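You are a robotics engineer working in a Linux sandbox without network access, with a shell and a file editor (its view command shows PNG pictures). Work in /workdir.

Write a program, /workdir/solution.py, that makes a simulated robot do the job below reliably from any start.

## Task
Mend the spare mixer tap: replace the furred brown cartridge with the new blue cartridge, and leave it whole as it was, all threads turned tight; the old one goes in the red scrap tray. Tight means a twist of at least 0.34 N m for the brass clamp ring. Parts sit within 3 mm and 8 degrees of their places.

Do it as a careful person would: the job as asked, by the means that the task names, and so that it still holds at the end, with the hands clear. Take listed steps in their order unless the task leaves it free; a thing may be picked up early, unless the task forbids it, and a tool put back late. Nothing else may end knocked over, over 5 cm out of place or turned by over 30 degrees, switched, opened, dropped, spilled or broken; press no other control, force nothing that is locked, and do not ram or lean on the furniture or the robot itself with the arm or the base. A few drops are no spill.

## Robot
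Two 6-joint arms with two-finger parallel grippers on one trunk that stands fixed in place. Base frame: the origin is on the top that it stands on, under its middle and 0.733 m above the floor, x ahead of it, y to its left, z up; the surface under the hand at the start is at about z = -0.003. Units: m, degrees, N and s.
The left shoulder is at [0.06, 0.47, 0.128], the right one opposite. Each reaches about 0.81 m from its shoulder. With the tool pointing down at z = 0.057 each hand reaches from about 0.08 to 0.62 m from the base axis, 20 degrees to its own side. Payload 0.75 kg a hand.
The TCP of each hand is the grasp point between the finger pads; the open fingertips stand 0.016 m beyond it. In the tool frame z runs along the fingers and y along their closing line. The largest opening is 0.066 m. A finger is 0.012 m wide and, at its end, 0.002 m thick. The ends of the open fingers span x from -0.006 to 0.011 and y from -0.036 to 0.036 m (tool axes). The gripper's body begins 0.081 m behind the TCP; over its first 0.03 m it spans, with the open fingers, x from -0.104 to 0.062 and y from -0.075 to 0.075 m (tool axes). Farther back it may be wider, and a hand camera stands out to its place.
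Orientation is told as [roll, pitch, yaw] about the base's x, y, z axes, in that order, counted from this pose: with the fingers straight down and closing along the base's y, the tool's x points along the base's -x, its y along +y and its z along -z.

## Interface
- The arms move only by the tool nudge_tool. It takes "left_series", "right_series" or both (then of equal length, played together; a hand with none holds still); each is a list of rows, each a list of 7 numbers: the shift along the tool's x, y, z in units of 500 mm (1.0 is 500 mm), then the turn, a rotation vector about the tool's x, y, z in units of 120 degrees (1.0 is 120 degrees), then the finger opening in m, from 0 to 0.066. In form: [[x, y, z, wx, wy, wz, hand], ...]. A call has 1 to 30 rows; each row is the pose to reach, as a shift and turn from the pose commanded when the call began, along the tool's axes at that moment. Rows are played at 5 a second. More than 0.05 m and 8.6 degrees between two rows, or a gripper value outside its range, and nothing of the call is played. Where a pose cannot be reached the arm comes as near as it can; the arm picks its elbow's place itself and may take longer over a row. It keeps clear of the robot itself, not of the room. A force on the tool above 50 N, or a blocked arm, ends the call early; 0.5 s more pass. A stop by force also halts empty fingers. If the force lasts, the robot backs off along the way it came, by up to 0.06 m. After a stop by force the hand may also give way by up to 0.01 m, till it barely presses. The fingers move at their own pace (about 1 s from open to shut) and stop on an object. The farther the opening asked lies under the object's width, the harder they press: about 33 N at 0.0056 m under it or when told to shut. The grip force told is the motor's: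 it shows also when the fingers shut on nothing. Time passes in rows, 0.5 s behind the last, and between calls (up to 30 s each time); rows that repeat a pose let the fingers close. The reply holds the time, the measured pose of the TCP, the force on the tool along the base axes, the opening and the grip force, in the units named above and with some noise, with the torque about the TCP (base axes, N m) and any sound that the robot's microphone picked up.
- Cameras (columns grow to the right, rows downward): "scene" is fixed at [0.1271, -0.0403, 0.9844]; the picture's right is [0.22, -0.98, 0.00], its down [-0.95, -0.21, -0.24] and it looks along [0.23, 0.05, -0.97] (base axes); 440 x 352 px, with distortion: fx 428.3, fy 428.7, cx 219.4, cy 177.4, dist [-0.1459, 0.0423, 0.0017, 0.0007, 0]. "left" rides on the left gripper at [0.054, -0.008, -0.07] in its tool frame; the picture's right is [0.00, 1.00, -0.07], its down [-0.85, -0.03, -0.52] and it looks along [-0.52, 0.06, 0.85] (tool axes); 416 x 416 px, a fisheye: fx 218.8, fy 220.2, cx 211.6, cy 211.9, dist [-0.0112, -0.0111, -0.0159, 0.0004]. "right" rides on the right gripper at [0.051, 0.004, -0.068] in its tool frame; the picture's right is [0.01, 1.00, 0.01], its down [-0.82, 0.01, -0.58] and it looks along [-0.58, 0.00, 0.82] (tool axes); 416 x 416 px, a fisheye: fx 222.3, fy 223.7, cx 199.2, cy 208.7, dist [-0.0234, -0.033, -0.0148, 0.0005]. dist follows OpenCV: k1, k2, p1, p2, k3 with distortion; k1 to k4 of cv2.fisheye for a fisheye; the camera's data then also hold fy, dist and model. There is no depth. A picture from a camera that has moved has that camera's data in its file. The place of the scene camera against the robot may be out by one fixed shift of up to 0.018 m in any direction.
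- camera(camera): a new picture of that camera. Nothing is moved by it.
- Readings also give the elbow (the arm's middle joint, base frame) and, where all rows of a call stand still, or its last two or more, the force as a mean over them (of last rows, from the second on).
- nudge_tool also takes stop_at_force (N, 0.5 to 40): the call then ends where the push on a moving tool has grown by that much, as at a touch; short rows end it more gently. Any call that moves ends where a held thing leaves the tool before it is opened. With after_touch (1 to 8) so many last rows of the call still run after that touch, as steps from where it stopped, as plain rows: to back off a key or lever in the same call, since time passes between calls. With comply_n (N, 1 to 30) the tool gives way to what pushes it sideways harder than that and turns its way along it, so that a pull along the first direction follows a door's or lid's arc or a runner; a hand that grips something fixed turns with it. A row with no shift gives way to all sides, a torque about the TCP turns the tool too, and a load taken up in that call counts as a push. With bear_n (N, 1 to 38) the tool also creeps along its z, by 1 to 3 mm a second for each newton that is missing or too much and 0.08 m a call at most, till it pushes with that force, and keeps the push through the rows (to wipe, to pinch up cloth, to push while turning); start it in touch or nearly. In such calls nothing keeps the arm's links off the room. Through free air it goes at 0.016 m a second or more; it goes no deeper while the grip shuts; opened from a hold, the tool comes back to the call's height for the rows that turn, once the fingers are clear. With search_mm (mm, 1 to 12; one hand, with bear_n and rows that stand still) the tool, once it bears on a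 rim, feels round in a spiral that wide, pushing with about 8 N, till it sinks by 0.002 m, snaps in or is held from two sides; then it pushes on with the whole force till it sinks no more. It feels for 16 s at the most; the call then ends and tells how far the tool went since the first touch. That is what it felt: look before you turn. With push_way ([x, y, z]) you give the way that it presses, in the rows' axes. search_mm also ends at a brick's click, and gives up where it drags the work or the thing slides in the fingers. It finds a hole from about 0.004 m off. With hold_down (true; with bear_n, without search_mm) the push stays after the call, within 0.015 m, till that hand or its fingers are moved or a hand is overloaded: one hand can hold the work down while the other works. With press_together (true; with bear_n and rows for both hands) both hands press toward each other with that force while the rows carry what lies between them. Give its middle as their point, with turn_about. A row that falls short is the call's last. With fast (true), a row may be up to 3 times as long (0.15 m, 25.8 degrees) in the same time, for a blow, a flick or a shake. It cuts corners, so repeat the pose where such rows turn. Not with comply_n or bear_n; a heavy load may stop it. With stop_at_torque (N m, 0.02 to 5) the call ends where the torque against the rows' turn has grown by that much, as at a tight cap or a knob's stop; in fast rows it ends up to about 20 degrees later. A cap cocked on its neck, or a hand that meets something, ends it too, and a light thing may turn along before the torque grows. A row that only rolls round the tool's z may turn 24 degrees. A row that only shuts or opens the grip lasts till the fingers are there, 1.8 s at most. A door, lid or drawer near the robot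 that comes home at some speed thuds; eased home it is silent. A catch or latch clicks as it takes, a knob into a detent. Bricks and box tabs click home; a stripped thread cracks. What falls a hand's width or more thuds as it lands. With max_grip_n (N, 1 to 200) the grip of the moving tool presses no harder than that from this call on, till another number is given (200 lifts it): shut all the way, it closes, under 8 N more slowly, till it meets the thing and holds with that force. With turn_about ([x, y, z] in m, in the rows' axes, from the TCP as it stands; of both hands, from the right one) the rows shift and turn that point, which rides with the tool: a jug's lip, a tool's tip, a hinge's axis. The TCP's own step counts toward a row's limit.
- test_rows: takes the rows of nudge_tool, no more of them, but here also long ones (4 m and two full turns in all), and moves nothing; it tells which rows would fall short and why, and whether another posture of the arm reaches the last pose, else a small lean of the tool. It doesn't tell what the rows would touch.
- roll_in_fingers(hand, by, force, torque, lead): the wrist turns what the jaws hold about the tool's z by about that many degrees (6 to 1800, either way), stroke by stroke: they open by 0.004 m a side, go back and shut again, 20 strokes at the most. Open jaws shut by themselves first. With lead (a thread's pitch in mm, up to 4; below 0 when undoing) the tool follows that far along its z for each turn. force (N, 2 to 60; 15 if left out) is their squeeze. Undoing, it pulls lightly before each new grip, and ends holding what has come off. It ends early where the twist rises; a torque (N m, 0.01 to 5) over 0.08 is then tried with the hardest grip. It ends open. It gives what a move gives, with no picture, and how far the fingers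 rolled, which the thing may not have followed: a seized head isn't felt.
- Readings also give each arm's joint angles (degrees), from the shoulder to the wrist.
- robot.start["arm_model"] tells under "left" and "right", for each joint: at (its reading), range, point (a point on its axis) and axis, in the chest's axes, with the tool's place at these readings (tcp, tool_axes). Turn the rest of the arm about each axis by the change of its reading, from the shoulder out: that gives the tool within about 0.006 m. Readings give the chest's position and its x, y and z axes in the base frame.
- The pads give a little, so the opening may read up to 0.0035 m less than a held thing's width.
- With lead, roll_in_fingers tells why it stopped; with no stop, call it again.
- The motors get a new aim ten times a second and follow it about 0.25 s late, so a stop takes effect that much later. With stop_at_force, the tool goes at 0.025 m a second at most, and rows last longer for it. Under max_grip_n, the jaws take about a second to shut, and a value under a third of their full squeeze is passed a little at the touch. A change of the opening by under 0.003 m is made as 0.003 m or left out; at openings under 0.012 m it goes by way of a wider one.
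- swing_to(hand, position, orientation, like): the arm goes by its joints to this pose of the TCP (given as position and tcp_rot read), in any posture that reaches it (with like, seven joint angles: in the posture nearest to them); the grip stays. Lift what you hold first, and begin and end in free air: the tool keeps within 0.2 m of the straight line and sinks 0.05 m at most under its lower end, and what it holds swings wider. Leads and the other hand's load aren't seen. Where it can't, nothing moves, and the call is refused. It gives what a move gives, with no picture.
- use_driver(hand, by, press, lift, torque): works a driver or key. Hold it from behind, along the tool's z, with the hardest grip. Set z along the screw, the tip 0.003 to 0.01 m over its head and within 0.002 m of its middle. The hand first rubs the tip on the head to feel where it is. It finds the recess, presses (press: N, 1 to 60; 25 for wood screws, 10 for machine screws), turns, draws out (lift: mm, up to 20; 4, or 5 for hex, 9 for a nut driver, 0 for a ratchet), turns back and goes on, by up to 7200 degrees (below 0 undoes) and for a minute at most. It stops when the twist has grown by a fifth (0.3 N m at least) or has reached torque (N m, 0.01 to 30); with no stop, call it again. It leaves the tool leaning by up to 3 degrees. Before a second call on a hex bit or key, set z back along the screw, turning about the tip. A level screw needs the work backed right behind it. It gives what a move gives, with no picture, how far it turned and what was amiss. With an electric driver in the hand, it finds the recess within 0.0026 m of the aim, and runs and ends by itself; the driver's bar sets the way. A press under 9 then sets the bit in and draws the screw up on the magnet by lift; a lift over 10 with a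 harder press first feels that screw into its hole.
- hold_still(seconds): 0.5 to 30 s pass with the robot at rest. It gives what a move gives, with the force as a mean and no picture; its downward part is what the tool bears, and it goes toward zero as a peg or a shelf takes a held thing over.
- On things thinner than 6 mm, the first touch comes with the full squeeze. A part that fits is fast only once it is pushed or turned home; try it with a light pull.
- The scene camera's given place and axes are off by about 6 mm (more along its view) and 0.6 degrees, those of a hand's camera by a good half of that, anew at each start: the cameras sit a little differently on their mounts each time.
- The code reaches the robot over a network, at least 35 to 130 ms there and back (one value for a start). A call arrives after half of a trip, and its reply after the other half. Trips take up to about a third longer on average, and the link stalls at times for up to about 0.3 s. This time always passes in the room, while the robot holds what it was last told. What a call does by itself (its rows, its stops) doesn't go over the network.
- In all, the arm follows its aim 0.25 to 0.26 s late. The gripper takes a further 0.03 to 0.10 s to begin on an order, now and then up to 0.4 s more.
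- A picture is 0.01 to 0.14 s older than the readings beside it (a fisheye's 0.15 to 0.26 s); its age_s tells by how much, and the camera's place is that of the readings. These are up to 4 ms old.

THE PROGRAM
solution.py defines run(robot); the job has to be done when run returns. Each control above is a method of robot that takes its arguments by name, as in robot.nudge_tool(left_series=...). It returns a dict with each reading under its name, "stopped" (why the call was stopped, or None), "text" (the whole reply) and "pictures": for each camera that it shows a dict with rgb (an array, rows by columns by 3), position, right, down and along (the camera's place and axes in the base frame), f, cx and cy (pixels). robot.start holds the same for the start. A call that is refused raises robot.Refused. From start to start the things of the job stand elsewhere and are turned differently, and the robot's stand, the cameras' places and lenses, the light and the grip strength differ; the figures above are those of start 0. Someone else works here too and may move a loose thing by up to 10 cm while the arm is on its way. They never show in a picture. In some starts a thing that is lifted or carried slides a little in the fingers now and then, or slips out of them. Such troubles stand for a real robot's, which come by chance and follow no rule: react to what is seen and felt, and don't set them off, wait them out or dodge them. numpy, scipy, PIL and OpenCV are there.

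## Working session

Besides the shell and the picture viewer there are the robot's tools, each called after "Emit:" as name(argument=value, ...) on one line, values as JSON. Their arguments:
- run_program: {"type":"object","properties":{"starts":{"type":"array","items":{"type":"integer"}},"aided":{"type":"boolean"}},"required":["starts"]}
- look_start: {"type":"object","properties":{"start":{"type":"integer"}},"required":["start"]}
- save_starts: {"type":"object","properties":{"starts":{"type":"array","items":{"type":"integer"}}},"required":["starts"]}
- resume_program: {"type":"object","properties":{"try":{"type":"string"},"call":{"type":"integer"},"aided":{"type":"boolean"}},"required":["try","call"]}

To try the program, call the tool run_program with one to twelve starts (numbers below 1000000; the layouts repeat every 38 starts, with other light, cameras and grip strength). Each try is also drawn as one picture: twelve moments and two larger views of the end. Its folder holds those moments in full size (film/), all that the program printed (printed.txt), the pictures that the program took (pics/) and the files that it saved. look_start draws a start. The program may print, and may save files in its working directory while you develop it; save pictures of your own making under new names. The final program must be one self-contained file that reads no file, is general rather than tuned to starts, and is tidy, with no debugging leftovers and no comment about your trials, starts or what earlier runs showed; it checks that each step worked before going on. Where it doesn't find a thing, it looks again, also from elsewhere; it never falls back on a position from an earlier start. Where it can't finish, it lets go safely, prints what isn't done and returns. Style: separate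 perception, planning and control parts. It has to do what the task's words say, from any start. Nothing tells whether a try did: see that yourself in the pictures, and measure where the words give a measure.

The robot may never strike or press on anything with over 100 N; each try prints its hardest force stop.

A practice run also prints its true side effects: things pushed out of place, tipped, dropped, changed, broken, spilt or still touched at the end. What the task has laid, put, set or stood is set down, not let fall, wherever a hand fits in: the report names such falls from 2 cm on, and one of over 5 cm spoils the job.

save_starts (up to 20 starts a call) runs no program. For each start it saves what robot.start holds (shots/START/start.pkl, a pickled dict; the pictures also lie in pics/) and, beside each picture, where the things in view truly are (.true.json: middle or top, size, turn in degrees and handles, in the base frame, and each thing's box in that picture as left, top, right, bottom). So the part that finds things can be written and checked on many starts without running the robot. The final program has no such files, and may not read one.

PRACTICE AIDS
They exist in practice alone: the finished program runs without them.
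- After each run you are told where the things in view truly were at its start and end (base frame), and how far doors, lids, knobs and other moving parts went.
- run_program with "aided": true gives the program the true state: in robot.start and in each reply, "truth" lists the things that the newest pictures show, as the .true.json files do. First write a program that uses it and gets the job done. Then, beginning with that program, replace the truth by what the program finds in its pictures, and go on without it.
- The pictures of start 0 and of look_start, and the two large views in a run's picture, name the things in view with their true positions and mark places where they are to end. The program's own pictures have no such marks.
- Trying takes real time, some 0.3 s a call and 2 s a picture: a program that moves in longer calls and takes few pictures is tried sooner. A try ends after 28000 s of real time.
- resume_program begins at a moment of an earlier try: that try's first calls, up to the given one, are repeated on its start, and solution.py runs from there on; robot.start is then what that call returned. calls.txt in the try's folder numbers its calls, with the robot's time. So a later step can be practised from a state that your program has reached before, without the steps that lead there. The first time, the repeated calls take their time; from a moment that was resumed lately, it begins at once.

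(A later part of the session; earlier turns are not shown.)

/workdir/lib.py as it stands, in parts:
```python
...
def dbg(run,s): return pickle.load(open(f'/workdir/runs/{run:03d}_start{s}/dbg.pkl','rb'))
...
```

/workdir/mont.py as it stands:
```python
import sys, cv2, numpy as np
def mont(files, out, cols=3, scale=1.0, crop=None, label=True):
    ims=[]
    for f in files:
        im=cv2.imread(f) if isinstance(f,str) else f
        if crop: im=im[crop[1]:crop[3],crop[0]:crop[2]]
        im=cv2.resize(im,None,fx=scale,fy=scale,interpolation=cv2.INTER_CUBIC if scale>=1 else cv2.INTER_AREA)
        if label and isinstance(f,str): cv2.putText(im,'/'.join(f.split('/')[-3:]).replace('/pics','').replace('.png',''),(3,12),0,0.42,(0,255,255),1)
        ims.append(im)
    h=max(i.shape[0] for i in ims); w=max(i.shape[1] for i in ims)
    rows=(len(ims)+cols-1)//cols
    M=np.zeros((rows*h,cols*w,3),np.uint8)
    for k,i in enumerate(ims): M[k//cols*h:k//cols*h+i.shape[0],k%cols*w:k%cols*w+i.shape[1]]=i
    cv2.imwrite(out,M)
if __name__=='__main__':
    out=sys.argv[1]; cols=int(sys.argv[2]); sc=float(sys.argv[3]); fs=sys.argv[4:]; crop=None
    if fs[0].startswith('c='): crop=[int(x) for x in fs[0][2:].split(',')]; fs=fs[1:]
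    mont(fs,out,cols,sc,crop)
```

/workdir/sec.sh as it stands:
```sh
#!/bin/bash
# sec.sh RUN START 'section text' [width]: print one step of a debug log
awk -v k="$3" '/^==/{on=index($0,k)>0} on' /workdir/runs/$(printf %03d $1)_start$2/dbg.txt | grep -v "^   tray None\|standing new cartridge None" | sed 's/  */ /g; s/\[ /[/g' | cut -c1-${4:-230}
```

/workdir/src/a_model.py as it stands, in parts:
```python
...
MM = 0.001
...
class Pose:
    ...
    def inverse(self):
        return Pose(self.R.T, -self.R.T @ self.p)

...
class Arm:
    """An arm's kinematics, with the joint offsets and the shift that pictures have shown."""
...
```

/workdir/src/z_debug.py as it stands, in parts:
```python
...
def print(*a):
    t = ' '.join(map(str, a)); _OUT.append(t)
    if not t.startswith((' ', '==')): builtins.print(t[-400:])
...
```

```bash
cd /workdir && ./sec.sh 28 30 'undo' 240 | grep -v "tray\|standing new" | head -48 | tail -32 | cut -c1-240; echo; ./sec.sh 28 0 'put on the lever' 240 | grep -v "tray\|standing new"
```

```text
 look#29 c263 r d[-0. -0.3 0.2][0. -0. -0.2] tap[-0.4 -0. ]0.1 [87 42]/[94 42] 
 grip clamp ring True w47.7 ratio 0.980 [0.5 -0. 19.5] TRUE [-0.5 -0.1 86.9] y-23 t0
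 roll 240 True yaw 169.5 T0.05 z111.6 lead[0.1 -1.2 -0.3 0.1 0.1 -0.5]
 look#30 c275 r d[-0.2 -0.2 -0.1][0.1 -0. -0.4] tap[-0.1 0. ]-0.0 [87 41]/[95 41] 
 settle n15 [-0.8 -1.1]
 grip clamp ring True w47.5 ratio 0.976 [-0.7 -0. 19.3] TRUE [-0.5 -0.1 87.9] y-144 t0
 roll 240 True yaw 169.2 T0.02 z112.1 lead[0.2 -1.2 -0.4 0.4 -0.1 -0.9]
 look#31 c298 r d[-0.2 0.1 0.1][0. -0. -0.4] tap[-0.1 -0. ]0.0 [87 42]/[95 42] 
 settle n14 [0.2 0.4]
 grip clamp ring True w47.9 ratio 0.984 [0.2 -0. 19.2] TRUE [-0.5 -0.1 88.8] y95 t0
 roll 240 True yaw 169.9 T0.02 z112.6 lead[0. -1.2 -0.4 0.2 0.1 -0.3]
 slide c323 True n8 r0.45 to 106 xs[-0.2 0.2] dev0.7 el-0.0: 96.1/-2.6 100.3/-2.4 101.0/-2.6 104.0/-2.5 106.0/-2.6 F[5.3, 5.2, -4.7]
 !! call 335 t=363.1 stopped (right hand): the held thing left the tool; the commanded pose is now the measured one
Traceback (most recent call last):
 File "solution.py", line 1499, in run
 step()
 ~~~~^^
 File "solution.py", line 1598, in g
 print(f'== {n} (call {j.left.robot.n}, t {j.left.robot.t}, cpu {time.process_time():.0f})'); f()
 ~^^
 File "solution.py", line 1445, in undo_ring
 if risen == RING_TRAVEL and self.pull_off(hand, 7):
 ~~~~~~~~~~~~~^^^^^^^^^
 File "solution.py", line 1273, in pull_off
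 hand.slide(self.lifted(hand, start), 5 * MM, force=15)
 ~~~~~~~~~~^^^^^^^^^^^^^^^^^^^^^^^^^^^^^^^^^^^^^^^^^^^^
 File "solution.py", line 1555, in g
 r = f(*a, **k)
 File "solution.py", line 1077, in slide
 self.aim(lead)
 ~~~~~~~~^^^^^^
 File "solution.py", line 1001, in aim

== put on the lever (call 1145, t 1157.9, cpu 28)
 look#89 c1151 l d[-1. -0.9 -0.6][-0.2 0.2 -0.1] tap[-0.6 0.1]0.1 [103 81]/[105 81] 
 standing lever [-101.8 140.2 -0.7] y-6.0 t0.1 TRUE [-103. 138.8 -0. ] y-5 t0 0.39 0.14 0.14 0.30 0.31 0.19 0.18 0.15 0.14
 look#90 c1157 l d[-0.2 1.5 -1.1][0.2 -0.2 -0.1] tap[0.4 -0.4]0.0 [45 55]/[52 55] 
 standing lever [-101.9 140.2 -2.4] y-6.7 t0.1 TRUE [-103. 138.8 -0. ] y-5 t0 0.48
 slide c1169 True n10 r0.36 to 1 xs[-0.1 -0. ] dev2.0 el0.0: 16.7/-0.0 11.0/-0.2 5.8/-0.2 1.7/-0.2 0.5/-0.0 F[-3.1, 6.2, 2.8]
 look#91 c1171 l d[0.2 0.2 -0. ][-0.1 -0.1 0. ] tap[0. 0.]0.0 [34 31]/[40 31] 
 standing lever [-102.7 140.4 -1.7] y-6.9 t0.1 TRUE [-103. 138.8 -0. ] y-5 t0 0.53
 grip lever True w41.8 ratio 0.972 [2.5 -0. 18.3] TRUE [-103. 138.8 -0. ] y-5 t0
 look#92 c1177 l d[0.1 -0.3 1.3][-0. 0.1 0. ] tap[-0. 0.2]-0.2 held 0.56 d[0.1 -0.1 -0.7] [104 73]/[113 73] | [-0.7 1.4 163.9] y0.8 t4.9 TRUE [-0.6 3.2 163.1] y2 t5
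 slide c1185 True n5 r0.53 to 145 xs[-0.1 -0. ] dev1.1 el0.5: 162.4/-0.3 157.1/-0.5 154.8/-0.3 150.3/-0.2 144.4/-0.3 F[-4.1, 5.3, -2.0]
 look#93 c1187 l d[-0.3 0.3 -1.1][0.1 0.2 -0. ] tap[-0.1 0.2]-0.1 held 0.55 d[0.1 -0.1 0.3] [110 61]/[114 61] | [-0.8 1.1 143. ] y0.3 t2.7 TRUE [-0.6 3.2 143.6] y2 t3
 slide c1204 False n14 r0.53 to 115 xs[-0.1 -0.1] dev1.4 el0.3: 133.1/-0.6 132.9/-0.5 132.9/-0.2 127.4/-0.5 127.0/-0.3 125.1/-0.2 119.8/-0.6 119.8/-0.4 119.7/-0.2 119.6/0.1 F[-11.0, 12.2, 0.7]
 !! call 1218 t=1229.8 snap 
 slide c1218 True n14 r0.53 to 95 xs[-0.1 -0.1] dev0.5 el0.3: 119.4/1.4 119.3/1.7 119.3/1.9 119.3/2.1 118.1/2.4 F[11.1, -15.5, 29.9]
 slide c1225 True n5 r0.53 to 149 xs[-0.1 -0.1] dev0.8 el-0.3: 123.2/-3.0 134.9/-2.5 138.3/-2.9 147.2/-2.7 150.2/-2.5 F[9.6, -15.4, 2.7]
 look#94 c1227 l d[-0.2 -0.2 -0. ][0.2 0.1 -0. ] tap[0.3 0.1]0.1 [116 63]/[122 63] 
 inspect lever dz-1.3 y0.0 0.50 TRUE [0. -0.3 120.1] y1 t0
```

```bash
cd /workdir && grep -v "tray\|standing new" runs/028_start0/dbg.txt | grep -B8 -A12 "Note:" | sed 's/  */ /g; s/\[ /[/g' | cut -c1-220; python - <<'E'
from lib import *
d=dbg(28,30)
for c in d['calls']:
    if 322<=c['n']<=336: print(c['n'],c['side'][0],c['tip']/MM,np.degrees(c['c']-c['q']),c['F'],c['w'])
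E
```

```text
 slide c65 True n7 r0.53 to 123 xs[0. 0.] dev1.9 el0.3: 145.4/-0.3 141.5/-0.1 135.7/-0.2 127.2/-0.3 123.3/-0.5 F[-5.1, 6.8, 0.8]
 look#13 c67 l d[0.1 0. -0.2][0. 0. 0.] tap[0.1 0. ]0.0 [107 42]/[108 42] 
 grip lever True w41.8 ratio 0.972 [2.8 -0. 16.7] TRUE [0.1 0.1 120.1] y0 t0
 !! call 82 t=139.5 pop 
 slide c82 True n8 r0.53 to 137 xs[0. 0.] dev1.0 el-0.3: 119.9/-3.4 119.9/-3.6 119.9/-3.9 119.9/-4.2 137.4/-2.8 F[-0.8, 3.7, -10.5]
 slide c89 True n7 r0.53 to 164 xs[-0.1 0. ] dev1.3 el-0.2: 148.5/-2.9 153.3/-3.0 161.7/-2.6 162.3/-2.8 164.8/-2.7 F[13.8, -18.4, 3.1]
 look#14 c91 l d[0.1 -0.1 0.8][-0. -0.1 -0. ] tap[-0. -0.]0.0 held 0.58 d[0.7 -0.1 1. ] [102 74]/[114 74] | [0.3 0.3 164.6] y-1.2 t5.7 TRUE [0.2 1.1 163.1] y0 t5
 !! call 92 t=150.3 thud stopped in row 10 (left hand): the held thing left the tool; the commanded pose is now the measured one
Note: the lever slipped out of the fingers.
 look#15 c99 l d[-0.9 -1.5 -1.6][-0.2 0.2 0. ] tap[-0.3 -0.7]0.2 [81 96]/[81 101] 
 standing lever [27.5 156.1 -1.1] y-95.1 t0.2 TRUE [27.9 153.7 -0. ] y-94 t0 0.19 0.18 0.40 0.40
 look#16 c105 l d[-1.9 -0.3 0.6][-0.1 0.1 -0.1] tap[0.4 0.1]0.1 [51 47]/[65 47] 
 standing lever [28.9 156.2 -2.8] y-96.0 t0.4 TRUE [27.9 153.7 -0. ] y-94 t0 0.48
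 slide c119 True n10 r0.43 to 0 xs[-0.1 0.1] dev1.8 el0.0: 19.0/-0.3 15.1/-0.1 10.2/-0.1 5.0/-0.2 0.1/-0.2 F[-4.8, 4.5, 3.1]
 look#17 c121 l d[0. 0.4 0. ][0. -0.1 -0.1] tap[0.2 -0.1]0.0 [48 29]/[60 29] 
 standing lever [28.3 157.4 -1.8] y-95.6 t0.3 TRUE [27.9 153.7 -0. ] y-94 t0 0.49
 grip lever True w41.8 ratio 0.972 [2.2 -0. 17.9] TRUE [27.9 153.7 -0. ] y-94 t0
 look#18 c127 l d[2.6 0.6 -0.7][0.3 -0.3 0.1] tap[-0.6 -0.1]-0.2 held 0.57 d[-2.3 0.2 0.6] [70 53]/[70 54] | [-100.2 140.5 162.3] y-4.9 t3.0 TRUE [-101.3 139.1 163.1] y-4 t1
 look#19 c130 l d[-0.1 -0.3 -0. ][-0.1 -0.1 0.1] tap[0. 0.]0.0 held 0.56 d[-0.4 0.1 -0.6] [17 45]/[22 46] | [-104.4 140. 28.7] y-4.1 t5.0 TRUE [-105.3 139. 29.3] y-3 t2
 slide c144 False n12 r0.36 to -15 xs[-0.1 0. ] dev1.5 el0.0: 20.7/-0.2 18.2/-0.1 15.1/-0.2 13.3/-0.0 9.6/-0.1 6.9/-0.1 3.4/-0.2 0.3/-0.2 -0.4/0.2 -1.2/0.5 F[-2.0, 3.1, 11.3]
 slide c151 True n5 r0.36 to 30 xs[-0.1 0. ] dev2.5 el-0.1: 7.0/-1.9 12.9/-2.1 21.1/-1.8 27.7/-1.9 30.2/-1.8 F[3.6, -4.5, -6.4]
322 r [ 345.48 -128.92  108.92] [ 0.08 -2.54 -0.48 -0.01 -0.07  0.08] [4.6, 4.9, -5.0] 0.0479
323 r [ 345.63 -128.83  110.93] [ 0.04 -2.57 -0.47  0.   -0.11 -0.08] [5.3, 5.2, -4.7] 0.0479
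324 r [ 345.48 -128.5   112.45] [-0.07 -2.75 -0.28  0.09 -0.24 -0.33] [3.4, 3.7, -7.9] 0.0479
325 r [ 345.66 -128.15  118.61] [-0.15 -2.57 -0.62  0.11 -0.17 -0.15] [1.1, 2.3, -7.0] 0.0479
326 r [ 346.   -128.24  123.96] [-0.16 -2.5  -0.52  0.07 -0.05  0.11] [5.0, 7.0, -4.4] 0.0479
327 r [ 346.21 -128.64  128.7 ] [-0.13 -2.61 -0.27  0.05 -0.21  0.15] [5.3, 6.3, -5.3] 0.0479
328 r [ 346.7  -129.22  132.98] [-0.12 -2.67 -0.49  0.22 -0.18 -0.2 ] [1.3, 0.2, -9.1] 0.0479
329 r [ 346.36 -128.82  140.34] [-0.08 -2.36 -0.49  0.12 -0.12 -0.33] [6.9, 8.9, -3.5] 0.0479
330 r [ 346.2  -129.09  141.96] [-0.04 -2.8  -0.35  0.09 -0.24 -0.09] [0.3, 1.1, -8.9] 0.0479
331 r [ 345.92 -128.82  148.86] [-0.06 -2.51 -0.68  0.08 -0.15 -0.01] [0.8, 2.3, -8.7] 0.0479
332 r [ 346.4  -129.28  153.64] [-0.03 -2.56 -0.34  0.17 -0.24  0.12] [5.8, 7.0, -4.3] 0.0479
333 r [ 345.54 -128.63  158.46] [ 0.04 -2.56 -0.4  -0.16 -0.26  0.25] [4.6, 5.8, -3.9] 0.0479
334 r [ 346.34 -129.03  165.01] [ 0.04 -2.39 -0.32 -0.03 -0.28  0.01] [7.1, 7.7, -1.5] 0.0479
335 r [ 346.75 -129.29  169.42] [0. 0. 0. 0. 0. 0.] [-3.6, -6.2, -2.7] 0.0374
```

```bash
cd /workdir && for s in 0 22 24; do echo "--- $s"; ./sec.sh 28 $s 'put in the new' 200 | grep "slide.*False\|inspect"; ./sec.sh 28 $s 'onto its key' 150 | grep  "roll\|inspect\|False" | tail -6; ./sec.sh 28 $s 'put on the clamp' 200 | grep "slide.*False\|inspect"; ./sec.sh 28 $s 'tighten' 130 | grep  "roll\|inspect\|!!" | tail -12 | cut -c1-110;  ./sec.sh 28 $s 'put on the cover' 200 | grep "slide.*False\|inspect\|!!"; done
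```

```text
--- 0
 slide c688 False n16 r0.54 to 65 xs[-0.1 0. ] dev1.0 el0.3: 85.4/-0.3 82.8/-0.3 82.6/-0.1 81.5/0.0 77.4/-0.3 77.2/-0.1 76.8/0.1 75.4/0.2 73.1/0.2 73.1/0.4 F[-3.7, 6.5, 5.4]
 inspect cartridge in the bore dz4.0 y0.0 0.55 TRUE [-0.8 0.4 72.8] y82 t0
 roll -4 True yaw -20.9 T0.09 z121.4 lead[-0.1 0.2 -0.4 0.2 -0. -0.7]
 roll -4 True yaw -25.0 T0.04 z121.4 lead[-0.1 0.2 -0.4 0.2 0. -0.6]
 roll -4 True yaw -29.1 T0.02 z120.4 lead[-0.1 0.1 -0.2 0.3 -0.1 -0.6]
 roll -4 True yaw -33.1 T0.06 z118.0 lead[-0.1 -0.2 -0.3 0.3 -0.1 -0.5]
 slide c765 False n6 r0.53 to 46 xs[-0.2 0.1] dev0.2 el0.2: 70.5/-0.2 70.5/0.0 70.5/0.2 70.5/0.5 70.5/0.7 70.4/1.0 F[7.1, -9.4, 21.3]
 inspect cartridge in the bore dz0.3 y-0.0 0.57 TRUE [-0.9 -0.6 69.8] y2 t0
 slide c858 False n13 r0.53 to 79 xs[0.1 0.1] dev1.0 el0.5: 102.9/-0.3 100.8/-0.2 99.4/-0.0 97.4/-0.0 97.3/0.1 91.8/-0.2 89.8/-0.2 89.8/0.1 89.7/0.3 89.8/0.5 F[-10.8, 13.0, 5.6]
 inspect clamp ring dz5.5 y-0.0 0.46 TRUE [-0.8 0.4 87.9] y25 t0
 roll -2 True yaw 46.6 T0.46 z104.4 lead[-0.5 0.6 0.2 -0.5 0.2 -2. ]
 roll -2 True yaw 44.3 T0.59 z104.1 lead[-0.6 0.5 0.3 -0.6 0.2 -2.3]
 roll -2 True yaw 40.7 T0.25 z103.6 lead[-0.6 0.5 0.2 -0.8 0.1 -1.2]
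 roll -2 True yaw 37.7 T0.15 z102.9 lead[-0.8 0.6 -0. -0.8 0.2 -0.9]
 roll -2 True yaw 34.4 T0.02 z102.3 lead[-0.9 0.5 -0.1 -0.8 0.1 -0.2]
 roll -2 True yaw 32.7 T0.2 z102.1 lead[-1. 0.5 -0.2 -0.8 0. -1.1]
 roll -2 True yaw 30.7 T0.36 z101.6 lead[-1. 0.5 -0.1 -0.9 -0. -1.6]
 roll -2 True yaw 27.7 T0.3 z101.8 lead[-1. 0.5 -0.2 -1. -0.1 -1.1]
 !! call 1036 t=1061.2 stopped in row 3 (left hand): the torque grew by the amount asked; the commanded pose i
 roll -240 False yaw 65.4 T0.26 z110.8 lead[0. 0. 0. 0. 0. 0.]
 roll -2 True yaw 64.7 T0.65 z110.4 lead[-0. 1.2 0.4 -0.1 0. -2.8]
 inspect clamp ring dz0.2 y-0.0 0.51 TRUE [0.3 0.7 83. ] y-100 t0
 !! call 1134 t=1149.5 snap 
 slide c1135 False n21 r0.53 to 73 xs[0. 0.1] dev1.0 el0.4: 91.3/-0.3 90.1/-0.1 86.8/-0.1 83.0/-0.3 81.5/-0.2 80.4/-0.2 79.7/0.0 79.2/0.2 78.2/0.3 78.2/0.5 F[-5.2, 6.4, 8.9]
 inspect cover dz0.9 y-0.0 0.41 TRUE [0.3 0.7 78.1] y1 t0
--- 22
 slide c513 False n13 r0.45 to 65 xs[-0.3 0.2] dev0.7 el0.0: 88.7/-0.3 87.8/-0.2 86.3/-0.0 84.1/-0.1 82.8/0.0 81.1/-0.0 79.2/0.0 77.8/0.1 77.3/0.2 77.0/0.5 F[1.8, 0.1, 10.8]
 slide c516 False n3 r0.45 to 98 xs[-0.3 0.2] dev0.2 el0.1: 76.9/-2.9 77.0/-3.3 77.1/-3.8 F[6.8, -5.5, -15.9]
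 slide c538 False n5 r0.45 to 65 xs[-0.3 0.2] dev0.9 el0.1: 76.5/0.0 76.3/0.3 75.9/0.4 73.2/0.4 73.0/0.6 F[-4.8, 9.4, 7.2]
 inspect cartridge in the bore dz4.4 y-0.0 0.46 TRUE [-0.1 0.6 73. ] y21 t1
 roll -4 True yaw 41.4 T0.14 z125.3 lead[-0.1 0.4 -0.2 -0.1 0. -0.5]
 roll -4 True yaw 37.3 T0.07 z124.8 lead[-0.1 0.3 -0.3 0. -0. -0.5]
 roll -4 True yaw 33.4 T0.06 z123.6 lead[-0.1 0.2 -0.2 0. 0. -0.5]
 roll -4 True yaw 29.6 T0.06 z122.5 lead[-0.1 0. -0.2 0. -0. -0.7]
 slide c615 False n5 r0.45 to 47 xs[-0.1 0.1] dev0.3 el0.1: 71.0/-0.1 71.0/0.1 70.3/0.4 70.3/0.6 70.2/0.9 F[1.9, -3.7, 16.2]
 inspect cartridge in the bore dz1.8 y-0.0 0.61 TRUE [0.8 -0.5 70.2] y-3 t1
 slide c686 False n13 r0.45 to 79 xs[-0.4 0. ] dev1.6 el0.2: 102.8/-0.3 99.7/-0.4 99.0/-0.3 97.2/-0.2 96.2/-0.1 94.3/-0.2 92.3/-0.2 90.1/-0.2 90.1/0.0 90.1/0.3 F[0.1, 0.4, 7.9]
 inspect clamp ring dz6.1 y0.0 0.47 TRUE [-0.1 0.6 89.4] y-142 t0
 roll -240 True yaw -166.1 T0.05 z121.5 lead[0.3 -0.1 -0.3 0. 0.1 -0.7]
 roll -240 True yaw -166.4 T0.04 z113.5 lead[0. -0.1 -0.2 0.1 0. -0.5]
 roll -240 True yaw -166.4 T0.03 z114.9 lead[0.1 -0. -0.3 0.4 0.2 -0.6]
 roll -240 True yaw -166.6 T0.08 z113.2 lead[0.1 -0.2 -0.3 0.4 0.1 -0.3]
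 roll -240 True yaw -166.5 T0.04 z114.6 lead[0.1 -0.2 -0.3 0.4 0.1 -0.8]
 !! call 838 t=937.1 stopped in row 6 (left hand): the torque grew by the amount asked; the commanded pose is 
 roll -240 False yaw -65.3 T0.3 z113.7 lead[0. 0. 0. 0. 0. 0.]
 roll -2 True yaw -65.4 T0.56 z113.2 lead[0.1 1.1 0.4 -0. -0.2 -2.3]
 roll -2 True yaw -67.1 T0.78 z113.2 lead[0.1 1.2 0.3 -0. -0.1 -3.1]
 inspect clamp ring dz-0.3 y0.0 0.47 TRUE [-0.2 -0.3 83.6] y-31 t0
 !! call 929 t=1021.4 snap 
 slide c930 False n21 r0.45 to 73 xs[-0.3 0. ] dev0.8 el0.1: 90.9/-0.3 89.8/-0.1 86.7/-0.3 85.3/-0.2 84.7/-0.1 81.2/-0.2 80.3/-0.2 80.1/0.1 79.2/0.2 78.5/0.4 F[0.8, 1.2, 10.3]
 inspect cover dz1.1 y-0.0 0.36 TRUE [-0.2 -0.3 77.4] y-1 t0
--- 24
 slide c581 False n17 r0.56 to 65 xs[-0.3 0.2] dev1.4 el0.6: 85.0/0.2 79.9/0.1 77.1/0.1 76.8/0.3 72.6/0.0 72.6/0.1 72.6/0.3 72.5/0.2 72.5/0.4 72.5/0.5 F[7.8, -6.9, 18.7]
 inspect cartridge in the bore dz4.5 y-0.0 0.44 TRUE [0.3 -0.1 74. ] y25 t1
 slide c644 False n6 r0.56 to 51 xs[-0.3 0.1] dev0.2 el-0.4: 73.9/-0.2 73.8/0.2 73.8/0.2 73.8/0.2 73.7/0.2 73.8/0.5 F[-17.1, 22.4, 2.5]
 roll -4 True yaw 44.8 T0.46 z118.0 lead[-0.2 0.4 -0.2 0.2 -0.4 -2.1]
 slide c654 False n9 r0.56 to 51 xs[-0.3 0.1] dev0.4 el-0.2: 73.9/-0.2 74.0/-0.4 74.0/-0.2 74.0/-0.0 73.9/0.3 73.8/0.4 73.8/0.5 73.8/0.7 73.7/1.3 F[-1
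 inspect cartridge in the bore dz3.5 y-0.0 0.40 TRUE [-0.6 -0.1 74. ] y24 t0
 slide c739 False n14 r0.56 to 79 xs[-0. -0.2] dev2.3 el0.7: 101.6/-0.7 100.5/-0.5 97.8/-0.4 96.1/-0.3 92.9/-0.5 91.9/-0.3 88.5/-0.5 88.5/-0.3 88.5/-0.1 88.4/0.1 F[7.5, -9.3, 14.5]
 inspect clamp ring dz5.0 y0.0 0.45 TRUE [-0.6 0.8 88.3] y-76 t0
 roll -2 True yaw -20.1 T0.53 z112.2 lead[-0. 1.4 -0.1 -0.2 0.1 -1.7]
 roll -2 True yaw -22.2 T0.5 z112.3 lead[-0. 1.4 -0.1 -0.2 0.1 -2.1]
 roll -2 True yaw -24.8 T0.55 z112.2 lead[-0. 1.4 -0.1 -0.2 0.2 -2. ]
 roll -2 True yaw -27.2 T0.55 z112.2 lead[0. 1.4 -0.1 -0.2 0.1 -2.1]
 roll -2 True yaw -31.2 T0.09 z112.3 lead[-0. 1.4 -0.1 -0.2 0.1 -0.6]
 roll -240 True yaw -172.5 T0.08 z111.8 lead[0.1 -0.4 0.1 -0. -0.1 -0.6]
 roll -240 True yaw -172.5 T0.17 z110.2 lead[0. -0.3 0.2 0.1 -0.2 -0.4]
 roll -240 True yaw -172.2 T0.03 z105.8 lead[0. -0.1 -0.2 0.1 -0.1 -0.5]
 !! call 912 t=929.3 stopped in row 15 (left hand): the torque grew by the amount asked; the commanded pose is
 roll -240 False yaw 14.0 T0.54 z111.3 lead[0. 0. 0. 0. 0. 0.]
 roll -2 True yaw 13.9 T0.69 z111.2 lead[-0. 1.5 0. 0. 0.2 -2.4]
 inspect clamp ring dz0.3 y0.0 0.49 TRUE [-0.6 -0.1 83.7] y-93 t0
 slide c1006 False n15 r0.56 to 73 xs[-0.4 -0.1] dev1.3 el1.4: 94.4/-0.4 92.3/-0.6 89.9/-0.8 87.1/-0.5 86.0/-0.5 84.5/-0.3 81.9/-0.2 79.6/-0.1 79.2/0.0 79.0/0.2 F[-2.9, 3.1, 6.0]
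 !! call 1007 t=1013.7 snap 
 inspect cover dz2.4 y-0.0 0.44 TRUE [-0.6 -0.1 78.6] y1 t0
```

```bash
cd /workdir && for s in 0 24; do echo "--- $s"; ./sec.sh 28 $s 'tighten' 170 | grep -v "look#\|tray\|standing" | awk '/roll -2 True/{printf "%s/%s ", $6,$7; n=1; next} {if(n)print ""; n=0; print}' | sed 's/the torque grew.*//; s/ F\[.*//; s/r0.5. to//; s/clamp ring True//; s/ratio//' | tail -n +4 | cut -c1-200; done; ./sec.sh 28 24 'onto its key' 150 | grep  "grip"; python - <<'E'
from lib import *
d=dbg(28,24)
for e in d['log']:
    t=e['truth'].get('new blue cartridge')
    if t and 580<e['call']<1000: print(e['call'],t['centre'][2],t['yaw'],end=' | ')
E
```

```text
--- 0
 settle n8 [0. 0.4]
 grip  w46.4  0.964 [0. 0. 18.8] TRUE [-0.8 0.4 87.9] y25 t0
 slide c913 False n2  64 xs[0. 0.] dev0.0 el0.0: 89.0/-0.3 89.0/-0.1
 roll -240 True yaw -172.7 T0.11 z113.8 lead[0.2 -0.2 -0.3 0.3 0.2 -0.8]
 slide c922 True n3  91 xs[0. 0.] dev2.9 el-0.0: 89.6/-2.6 89.6/-2.7 93.3/-2.4
 grip  w46.6  0.968 [0.5 0. 21.2] TRUE [0.2 0.3 86.9] y146 t0
 slide c928 False n2  63 xs[0. 0.] dev0.1 el0.0: 88.0/-0.3 88.0/-0.1
 roll -240 True yaw -172.8 T0.09 z115.2 lead[0.3 -0.3 -0.2 0.1 -0.1 -0.5]
 slide c937 True n3  90 xs[0. 0.] dev2.6 el0.1: 91.9/-0.3 91.3/-0.1 87.6/-0.3
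 grip  w46.6  0.968 [0.5 0. 16.7] TRUE [0.1 -0.7 86. ] y-93 t0
 slide c942 False n3  62 xs[0. 0.] dev0.1 el-0.1: 87.0/-0.3 87.0/-0.1 87.0/0.1
 roll -240 True yaw -172.6 T0.07 z109.2 lead[0.2 -0.2 -0.1 0.2 -0.1 -0.6]
 slide c951 True n3  89 xs[0. 0.] dev3.0 el-0.1: 85.2/-2.6 87.9/-2.5 89.3/-2.5
 grip  w46.8  0.973 [0.6 0. 18.9] TRUE [0.2 0.3 85. ] y27 t0
 slide c956 False n2  61 xs[0. 0.] dev0.1 el0.1: 86.0/-0.2 86.0/-0.0
 roll -240 True yaw -172.7 T0.12 z110.9 lead[0.2 -0.3 -0.1 0.3 -0. -0.5]
 grip  w46.8  0.973 [0.5 0. 17.7] TRUE [0.2 0.3 84. ] y148 t0
 slide c971 False n2  60 xs[0. 0.] dev0.0 el0.1: 85.0/-0.3 85.0/-0.0
 roll -240 True yaw -172.0 T0.24 z108.3 lead[0.3 -0.4 -0.1 0.3 -0.1 -1. ]
 slide c981 True n3  88 xs[0. 0.] dev2.8 el-0.1: 84.3/-2.6 84.3/-2.8 87.6/-2.7
 settle n7 [0.4 0.2]
 grip  w46.8  0.973 [0.6 -0. 19.3] TRUE [0.2 0.3 83. ] y-92 t0
 slide c993 False n3  60 xs[0. 0.] dev0.0 el-0.0: 85.0/-0.3 85.0/-0.1 85.0/0.1
 !! call 994 t=1025.4 stopped in row 3 (left hand): 
 roll -240 False yaw 63.0 T0.17 z111.3 lead[0. 0. 0. 0. 0. 0.]
 slide c1002 False n8  60 xs[0. 0.] dev0.1 el-0.0: 84.9/-0.3 84.9/-0.1 84.9/0.1 84.9/0.3 84.9/0.5 84.8/0.7 84.7/1.0 84.7/1.2
T0.53/z110.7 T0.54/z109.9 T0.2/z108.1 T0.26/z106.9 T0.28/z106.1 T0.39/z105.0 T0.46/z104.4 T0.59/z104.1 T0.25/z103.6 T0.15/z102.9 T0.02/z102.3 T0.2/z102.1 T0.36/z101.6 T0.3/z101.8 
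 slide c1026 True n5  88 xs[0. 0.] dev3.7 el-0.2: 78.9/-2.6 79.9/-2.8 82.7/-2.7 83.2/-2.9 87.6/-2.6
 grip  w46.2  0.960 [0.2 -0. 18.9] TRUE [0.2 -0.3 83. ] y-98 t0
 slide c1035 False n2  60 xs[0. 0.] dev0.0 el0.0: 85.0/-0.3 85.0/-0.1
 !! call 1036 t=1061.2 stopped in row 3 (left hand): 
 roll -240 False yaw 65.4 T0.26 z110.8 lead[0. 0. 0. 0. 0. 0.]
 slide c1044 False n8  60 xs[0. 0.] dev0.1 el0.1: 84.8/-0.3 84.8/-0.1 84.8/0.1 84.8/0.3 84.7/0.5 84.7/0.8 84.7/1.0 84.7/1.2
T0.65/z110.4 
 slide c1051 True n4  107 xs[0. 0.] dev0.3 el0.0: 92.4/-2.6 99.3/-2.6 103.7/-2.8 111.1/-2.4
 inspect clamp ring dz0.2 y-0.0 0.51 TRUE [0.3 0.7 83. ] y-100 t0
--- 24
 grip  w48.9  0.963 [1.7 0. 18.9] TRUE [-0.6 0.8 88.3] y-76 t0
 slide c783 False n3  66 xs[-0.1 0.1] dev0.1 el0.2: 88.4/-0.3 88.4/-0.2 88.1/0.1
 roll -240 True yaw -172.2 T0.17 z112.6 lead[0.1 -0.1 -0.2 0.1 0.6 -0.8]
 settle n9 [-0.3 -0.1]
 grip  w48.4  0.953 [0.4 0. 18.7] TRUE [-0.6 0.8 87.4] y47 t0
 slide c804 False n4  65 xs[-0.1 0.1] dev0.1 el-0.4: 88.0/-0.3 87.9/-0.1 87.9/-0.1 87.9/0.1
 !! call 805 t=805.4 stopped in row 6 (left hand): 
 roll -240 False yaw 3.5 T0.35 z112.9 lead[0. 0. 0. 0. 0. 0.]
 slide c814 False n9  64 xs[-0.1 0.1] dev0.4 el0.0: 87.7/-0.3 87.6/-0.2 87.6/0.0 87.4/0.1 87.4/0.4 87.3/0.8 87.3/0.8 87.3/1.0 87.3/1.3
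T0.46/z112.5 T0.4/z112.7 T0.46/z112.5 T0.43/z112.5 T0.43/z112.4 T0.53/z112.4 T0.51/z112.3 T0.39/z112.2 T0.49/z112.3 T0.53/z112.2 T0.5/z112.3 T0.55/z112.2 T0.55/z112.2 T0.09/z112.3 
 slide c835 True n2  90 xs[-0.1 0.1] dev1.8 el-0.1: 88.6/-2.8 89.8/-2.8
 settle n8 [-0. 0.]
 grip  w49.1  0.966 [1.6 0. 19.8] TRUE [-0.6 -0.1 87.4] y-49 t0
 slide c847 False n2  64 xs[-0.1 0.1] dev0.2 el0.1: 86.9/-0.2 86.9/-0.0
 roll -240 True yaw -172.5 T0.08 z111.8 lead[0.1 -0.4 0.1 -0. -0.1 -0.6]
 settle n8 [-0. 0.2]
 grip  w48.7  0.959 [1.1 0. 19.4] TRUE [-0.6 -0.1 86.5] y75 t0
 slide c866 False n3  63 xs[-0.1 0.1] dev0.3 el-0.2: 86.0/-0.3 86.0/-0.1 85.9/0.0
 roll -240 True yaw -172.5 T0.17 z110.2 lead[0. -0.3 0.2 0.1 -0.2 -0.4]
 settle n11 [-0.2 -0.3]
 grip  w48.4  0.953 [0.7 0. 16.5] TRUE [0.3 -0.1 85.6] y-162 t0
 slide c890 False n4  62 xs[-0.1 0.1] dev0.2 el-0.3: 84.6/-0.2 84.6/-0.1 84.6/-0.1 84.6/0.1
 roll -240 True yaw -172.2 T0.03 z105.8 lead[0. -0.1 -0.2 0.1 -0.1 -0.5]
 slide c900 True n3  88 xs[-0.1 0.1] dev2.2 el-0.4: 83.9/-3.0 87.0/-2.7 88.5/-2.7
 grip  w48.4  0.953 [0.2 0. 20.5] TRUE [-0.6 0.8 84.6] y-40 t0
 slide c911 False n6  62 xs[-0.1 0.1] dev0.2 el-1.1: 84.9/-0.3 84.9/-0.3 84.8/-0.5 84.8/-0.3 84.8/-0.1 84.8/0.1
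 !! call 912 t=929.3 stopped in row 15 (left hand): 
 roll -240 False yaw 14.0 T0.54 z111.3 lead[0. 0. 0. 0. 0. 0.]
 slide c920 False n8  61 xs[-0.1 0.1] dev0.2 el0.5: 84.4/-0.2 84.6/0.1 84.6/0.3 84.5/0.6 84.4/0.8 84.5/1.0 84.4/1.2 84.3/1.4
T0.69/z111.2 
 slide c927 True n4  107 xs[-0.4 0.1] dev1.6 el-1.3: 90.6/-2.9 94.6/-3.3 104.9/-3.1 110.5/-3.2
 inspect clamp ring dz0.3 y0.0 0.49 TRUE [-0.6 -0.1 83.7] y-93 t0
 grip cartridge in the bore True w30.9 ratio 0.953 [-0.1 0. 38.7] TRUE [0.3 -0.1 74. ] y25 t1
592 0.118 -63.0 | 598 0.118 -63.0 | 604 0.118 -63.0 | 616 0.118 -63.0 | 634 0.118 -63.0 | 666 0.118 -64.0 | 673 0.118 -64.0 | 679 0.118 -64.0 | 691 0.118 -64.0 | 699 0.118 -64.0 | 716 0.118 -64.0 | 748 0.118 -64.0 | 754 0.118 -64.0 | 764 0.118 -64.0 | 771 0.118 -64.0 | 777 0.118 -64.0 | 789 0.118 -64.0 | 833 0.117 -80.0 | 853 0.116 -83.0 | 873 0.115 -84.0 | 897 0.114 -84.0 | 929 0.114 -84.0 | 935 0.114 -84.0 | 941 0.114 -84.0 | 954 0.114 -84.0 | 960 0.114 -84.0 | 976 0.114 -84.0 | 
```

```bash
cd /workdir && python - <<'E'
from lib import *
for s in (0,24):
  d=dbg(28,s)
  for side in ('left','right'):
    a=Arm(d['start'],side); p=a.tool.inverse(a.points[5]); ax=a.tool.R.T@a.axes[5]; print(side,p/MM,ax*1000,(p-ax*p[2]/ax[2])/MM)
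d=dbg(28,0)
for c in d['calls']:
    if 926<=c['n']<=945: print(c['n'],c['p']/MM,c['tip']/MM,np.degrees(c['q']),np.degrees(c['c']-c['q']))
E
```

```text
left [  0.01   0.03 -95.01] [   -0.81     0.01 -1000.  ] [0.08 0.03 0.  ]
right [  0.05  -0.01 -95.01] [   0.79    0.05 1000.  ] [ 0.12 -0.    0.  ]
left [ -0.04   0.03 -95.01] [   -0.8     0.  -1000. ] [0.04 0.03 0.  ]
right [ -0.    -0.01 -95.01] [   0.8    0.  1000. ] [ 0.08 -0.01  0.  ]
926 [377.76  42.18 116.32] [375.84  37.6  100.31] [ 53.77  37.41  54.96  -1.47  87.54 124.49] [ 0.02 -1.46 -0.33  0.14  0.06  0.16]
927 [377.66  42.18 116.32] [377.59  41.74  95.17] [ 53.78  37.4   54.99  -1.47  87.53 124.5 ] [ 0.01 -0.28 -0.4   0.14  0.05  0.15]
928 [377.66  42.18 116.32] [377.59  41.74  95.17] [ 53.78  37.4   54.99  -1.47  87.53 124.5 ] [ 0.   -0.06 -0.36  0.14  0.02  0.15]
929 [379.47  43.1  115.22] [379.98  43.15  94.07] [  53.52   37.62   54.8    -1.39   87.6  -114.85] [ 0.26 -0.29 -0.17  0.06 -0.06 -0.5 ]
930 [379.47  43.1  115.22] [384.47  43.7   99.23] [  53.52   37.62   54.81   -1.39   87.59 -115.05] [-0.05 -1.43 -0.38  0.    0.06  0.2 ]
931 [379.47  43.1  115.22] [384.47  43.7   99.23] [  53.52   37.62   54.81   -1.39   87.59 -115.05] [-0.05 -1.43 -0.38  0.    0.06  0.2 ]
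932 [379.47  43.09 115.22] [377.47  38.53  99.21] [ 53.52  37.65  54.75  -1.36  87.67 123.93] [-0.05 -1.47 -0.32 -0.04 -0.02  0.77]
933 [379.38  43.09 115.23] [377.41  38.49  99.23] [ 53.5   37.59  54.85  -1.27  87.58 124.41] [-0.03 -1.41 -0.42 -0.12  0.07  0.29]
935 [379.41  43.21 115.17] [377.51  38.63  99.16] [ 53.59  37.6   54.84  -1.41  87.57 125.01] [ 0.07 -0.3  -0.37  0.08  0.16 -0.05]
936 [378.61  43.3  114.58] [376.64  38.75  98.57] [ 53.61  37.61  54.94  -1.3   87.62 124.83] [ 0.17 -0.1  -0.47  0.12  0.19 -0.03]
937 [377.08  42.12 110.76] [375.04  37.66  94.74] [ 53.82  38.01  54.95  -1.29  87.57 124.84] [ 0.08 -0.34 -0.26  0.18  0.22 -0.08]
938 [376.98  42.02 110.76] [374.94  37.56  94.74] [ 53.84  38.02  54.94  -1.29  87.57 124.86] [-0.07 -1.44 -0.36 -0.    0.04 -0.01]
939 [377.99  42.32 110.87] [375.94  37.83  94.85] [ 53.7   38.06  54.85  -1.21  87.56 124.72] [ 0.07 -1.48 -0.27 -0.08  0.05  0.13]
940 [377.89  42.32 110.86] [377.63  41.98  94.13] [ 53.74  38.1   54.79  -1.29  87.65 124.76] [ 0.03 -0.33 -0.31  0.   -0.06  0.08]
941 [377.99  42.32 110.86] [377.73  41.98  94.13] [ 53.73  38.11  54.76  -1.29  87.66 124.75] [ 0.01 -0.13 -0.35  0.06 -0.11  0.06]
942 [377.99  42.32 110.86] [377.73  41.98  94.13] [ 53.73  38.11  54.76  -1.29  87.66 124.75] [-0.01  0.08 -0.28  0.12 -0.14  0.04]
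943 [380.49  43.26 109.24] [380.94  43.47  92.52] [  53.49   38.39   54.56   -1.42   87.61 -114.57] [ 0.24 -0.2  -0.08  0.24 -0.09 -0.64]
944 [380.49  43.26 109.24] [385.4   44.01  93.23] [  53.49   38.39   54.58   -1.42   87.6  -114.87] [-0.05 -1.43 -0.39  0.    0.06  0.3 ]
945 [380.49  43.26 109.24] [385.4   44.03  93.23] [  53.49   38.39   54.57   -1.42   87.61 -114.67] [-0.05 -1.44 -0.38  0.    0.05  0.1 ]
```

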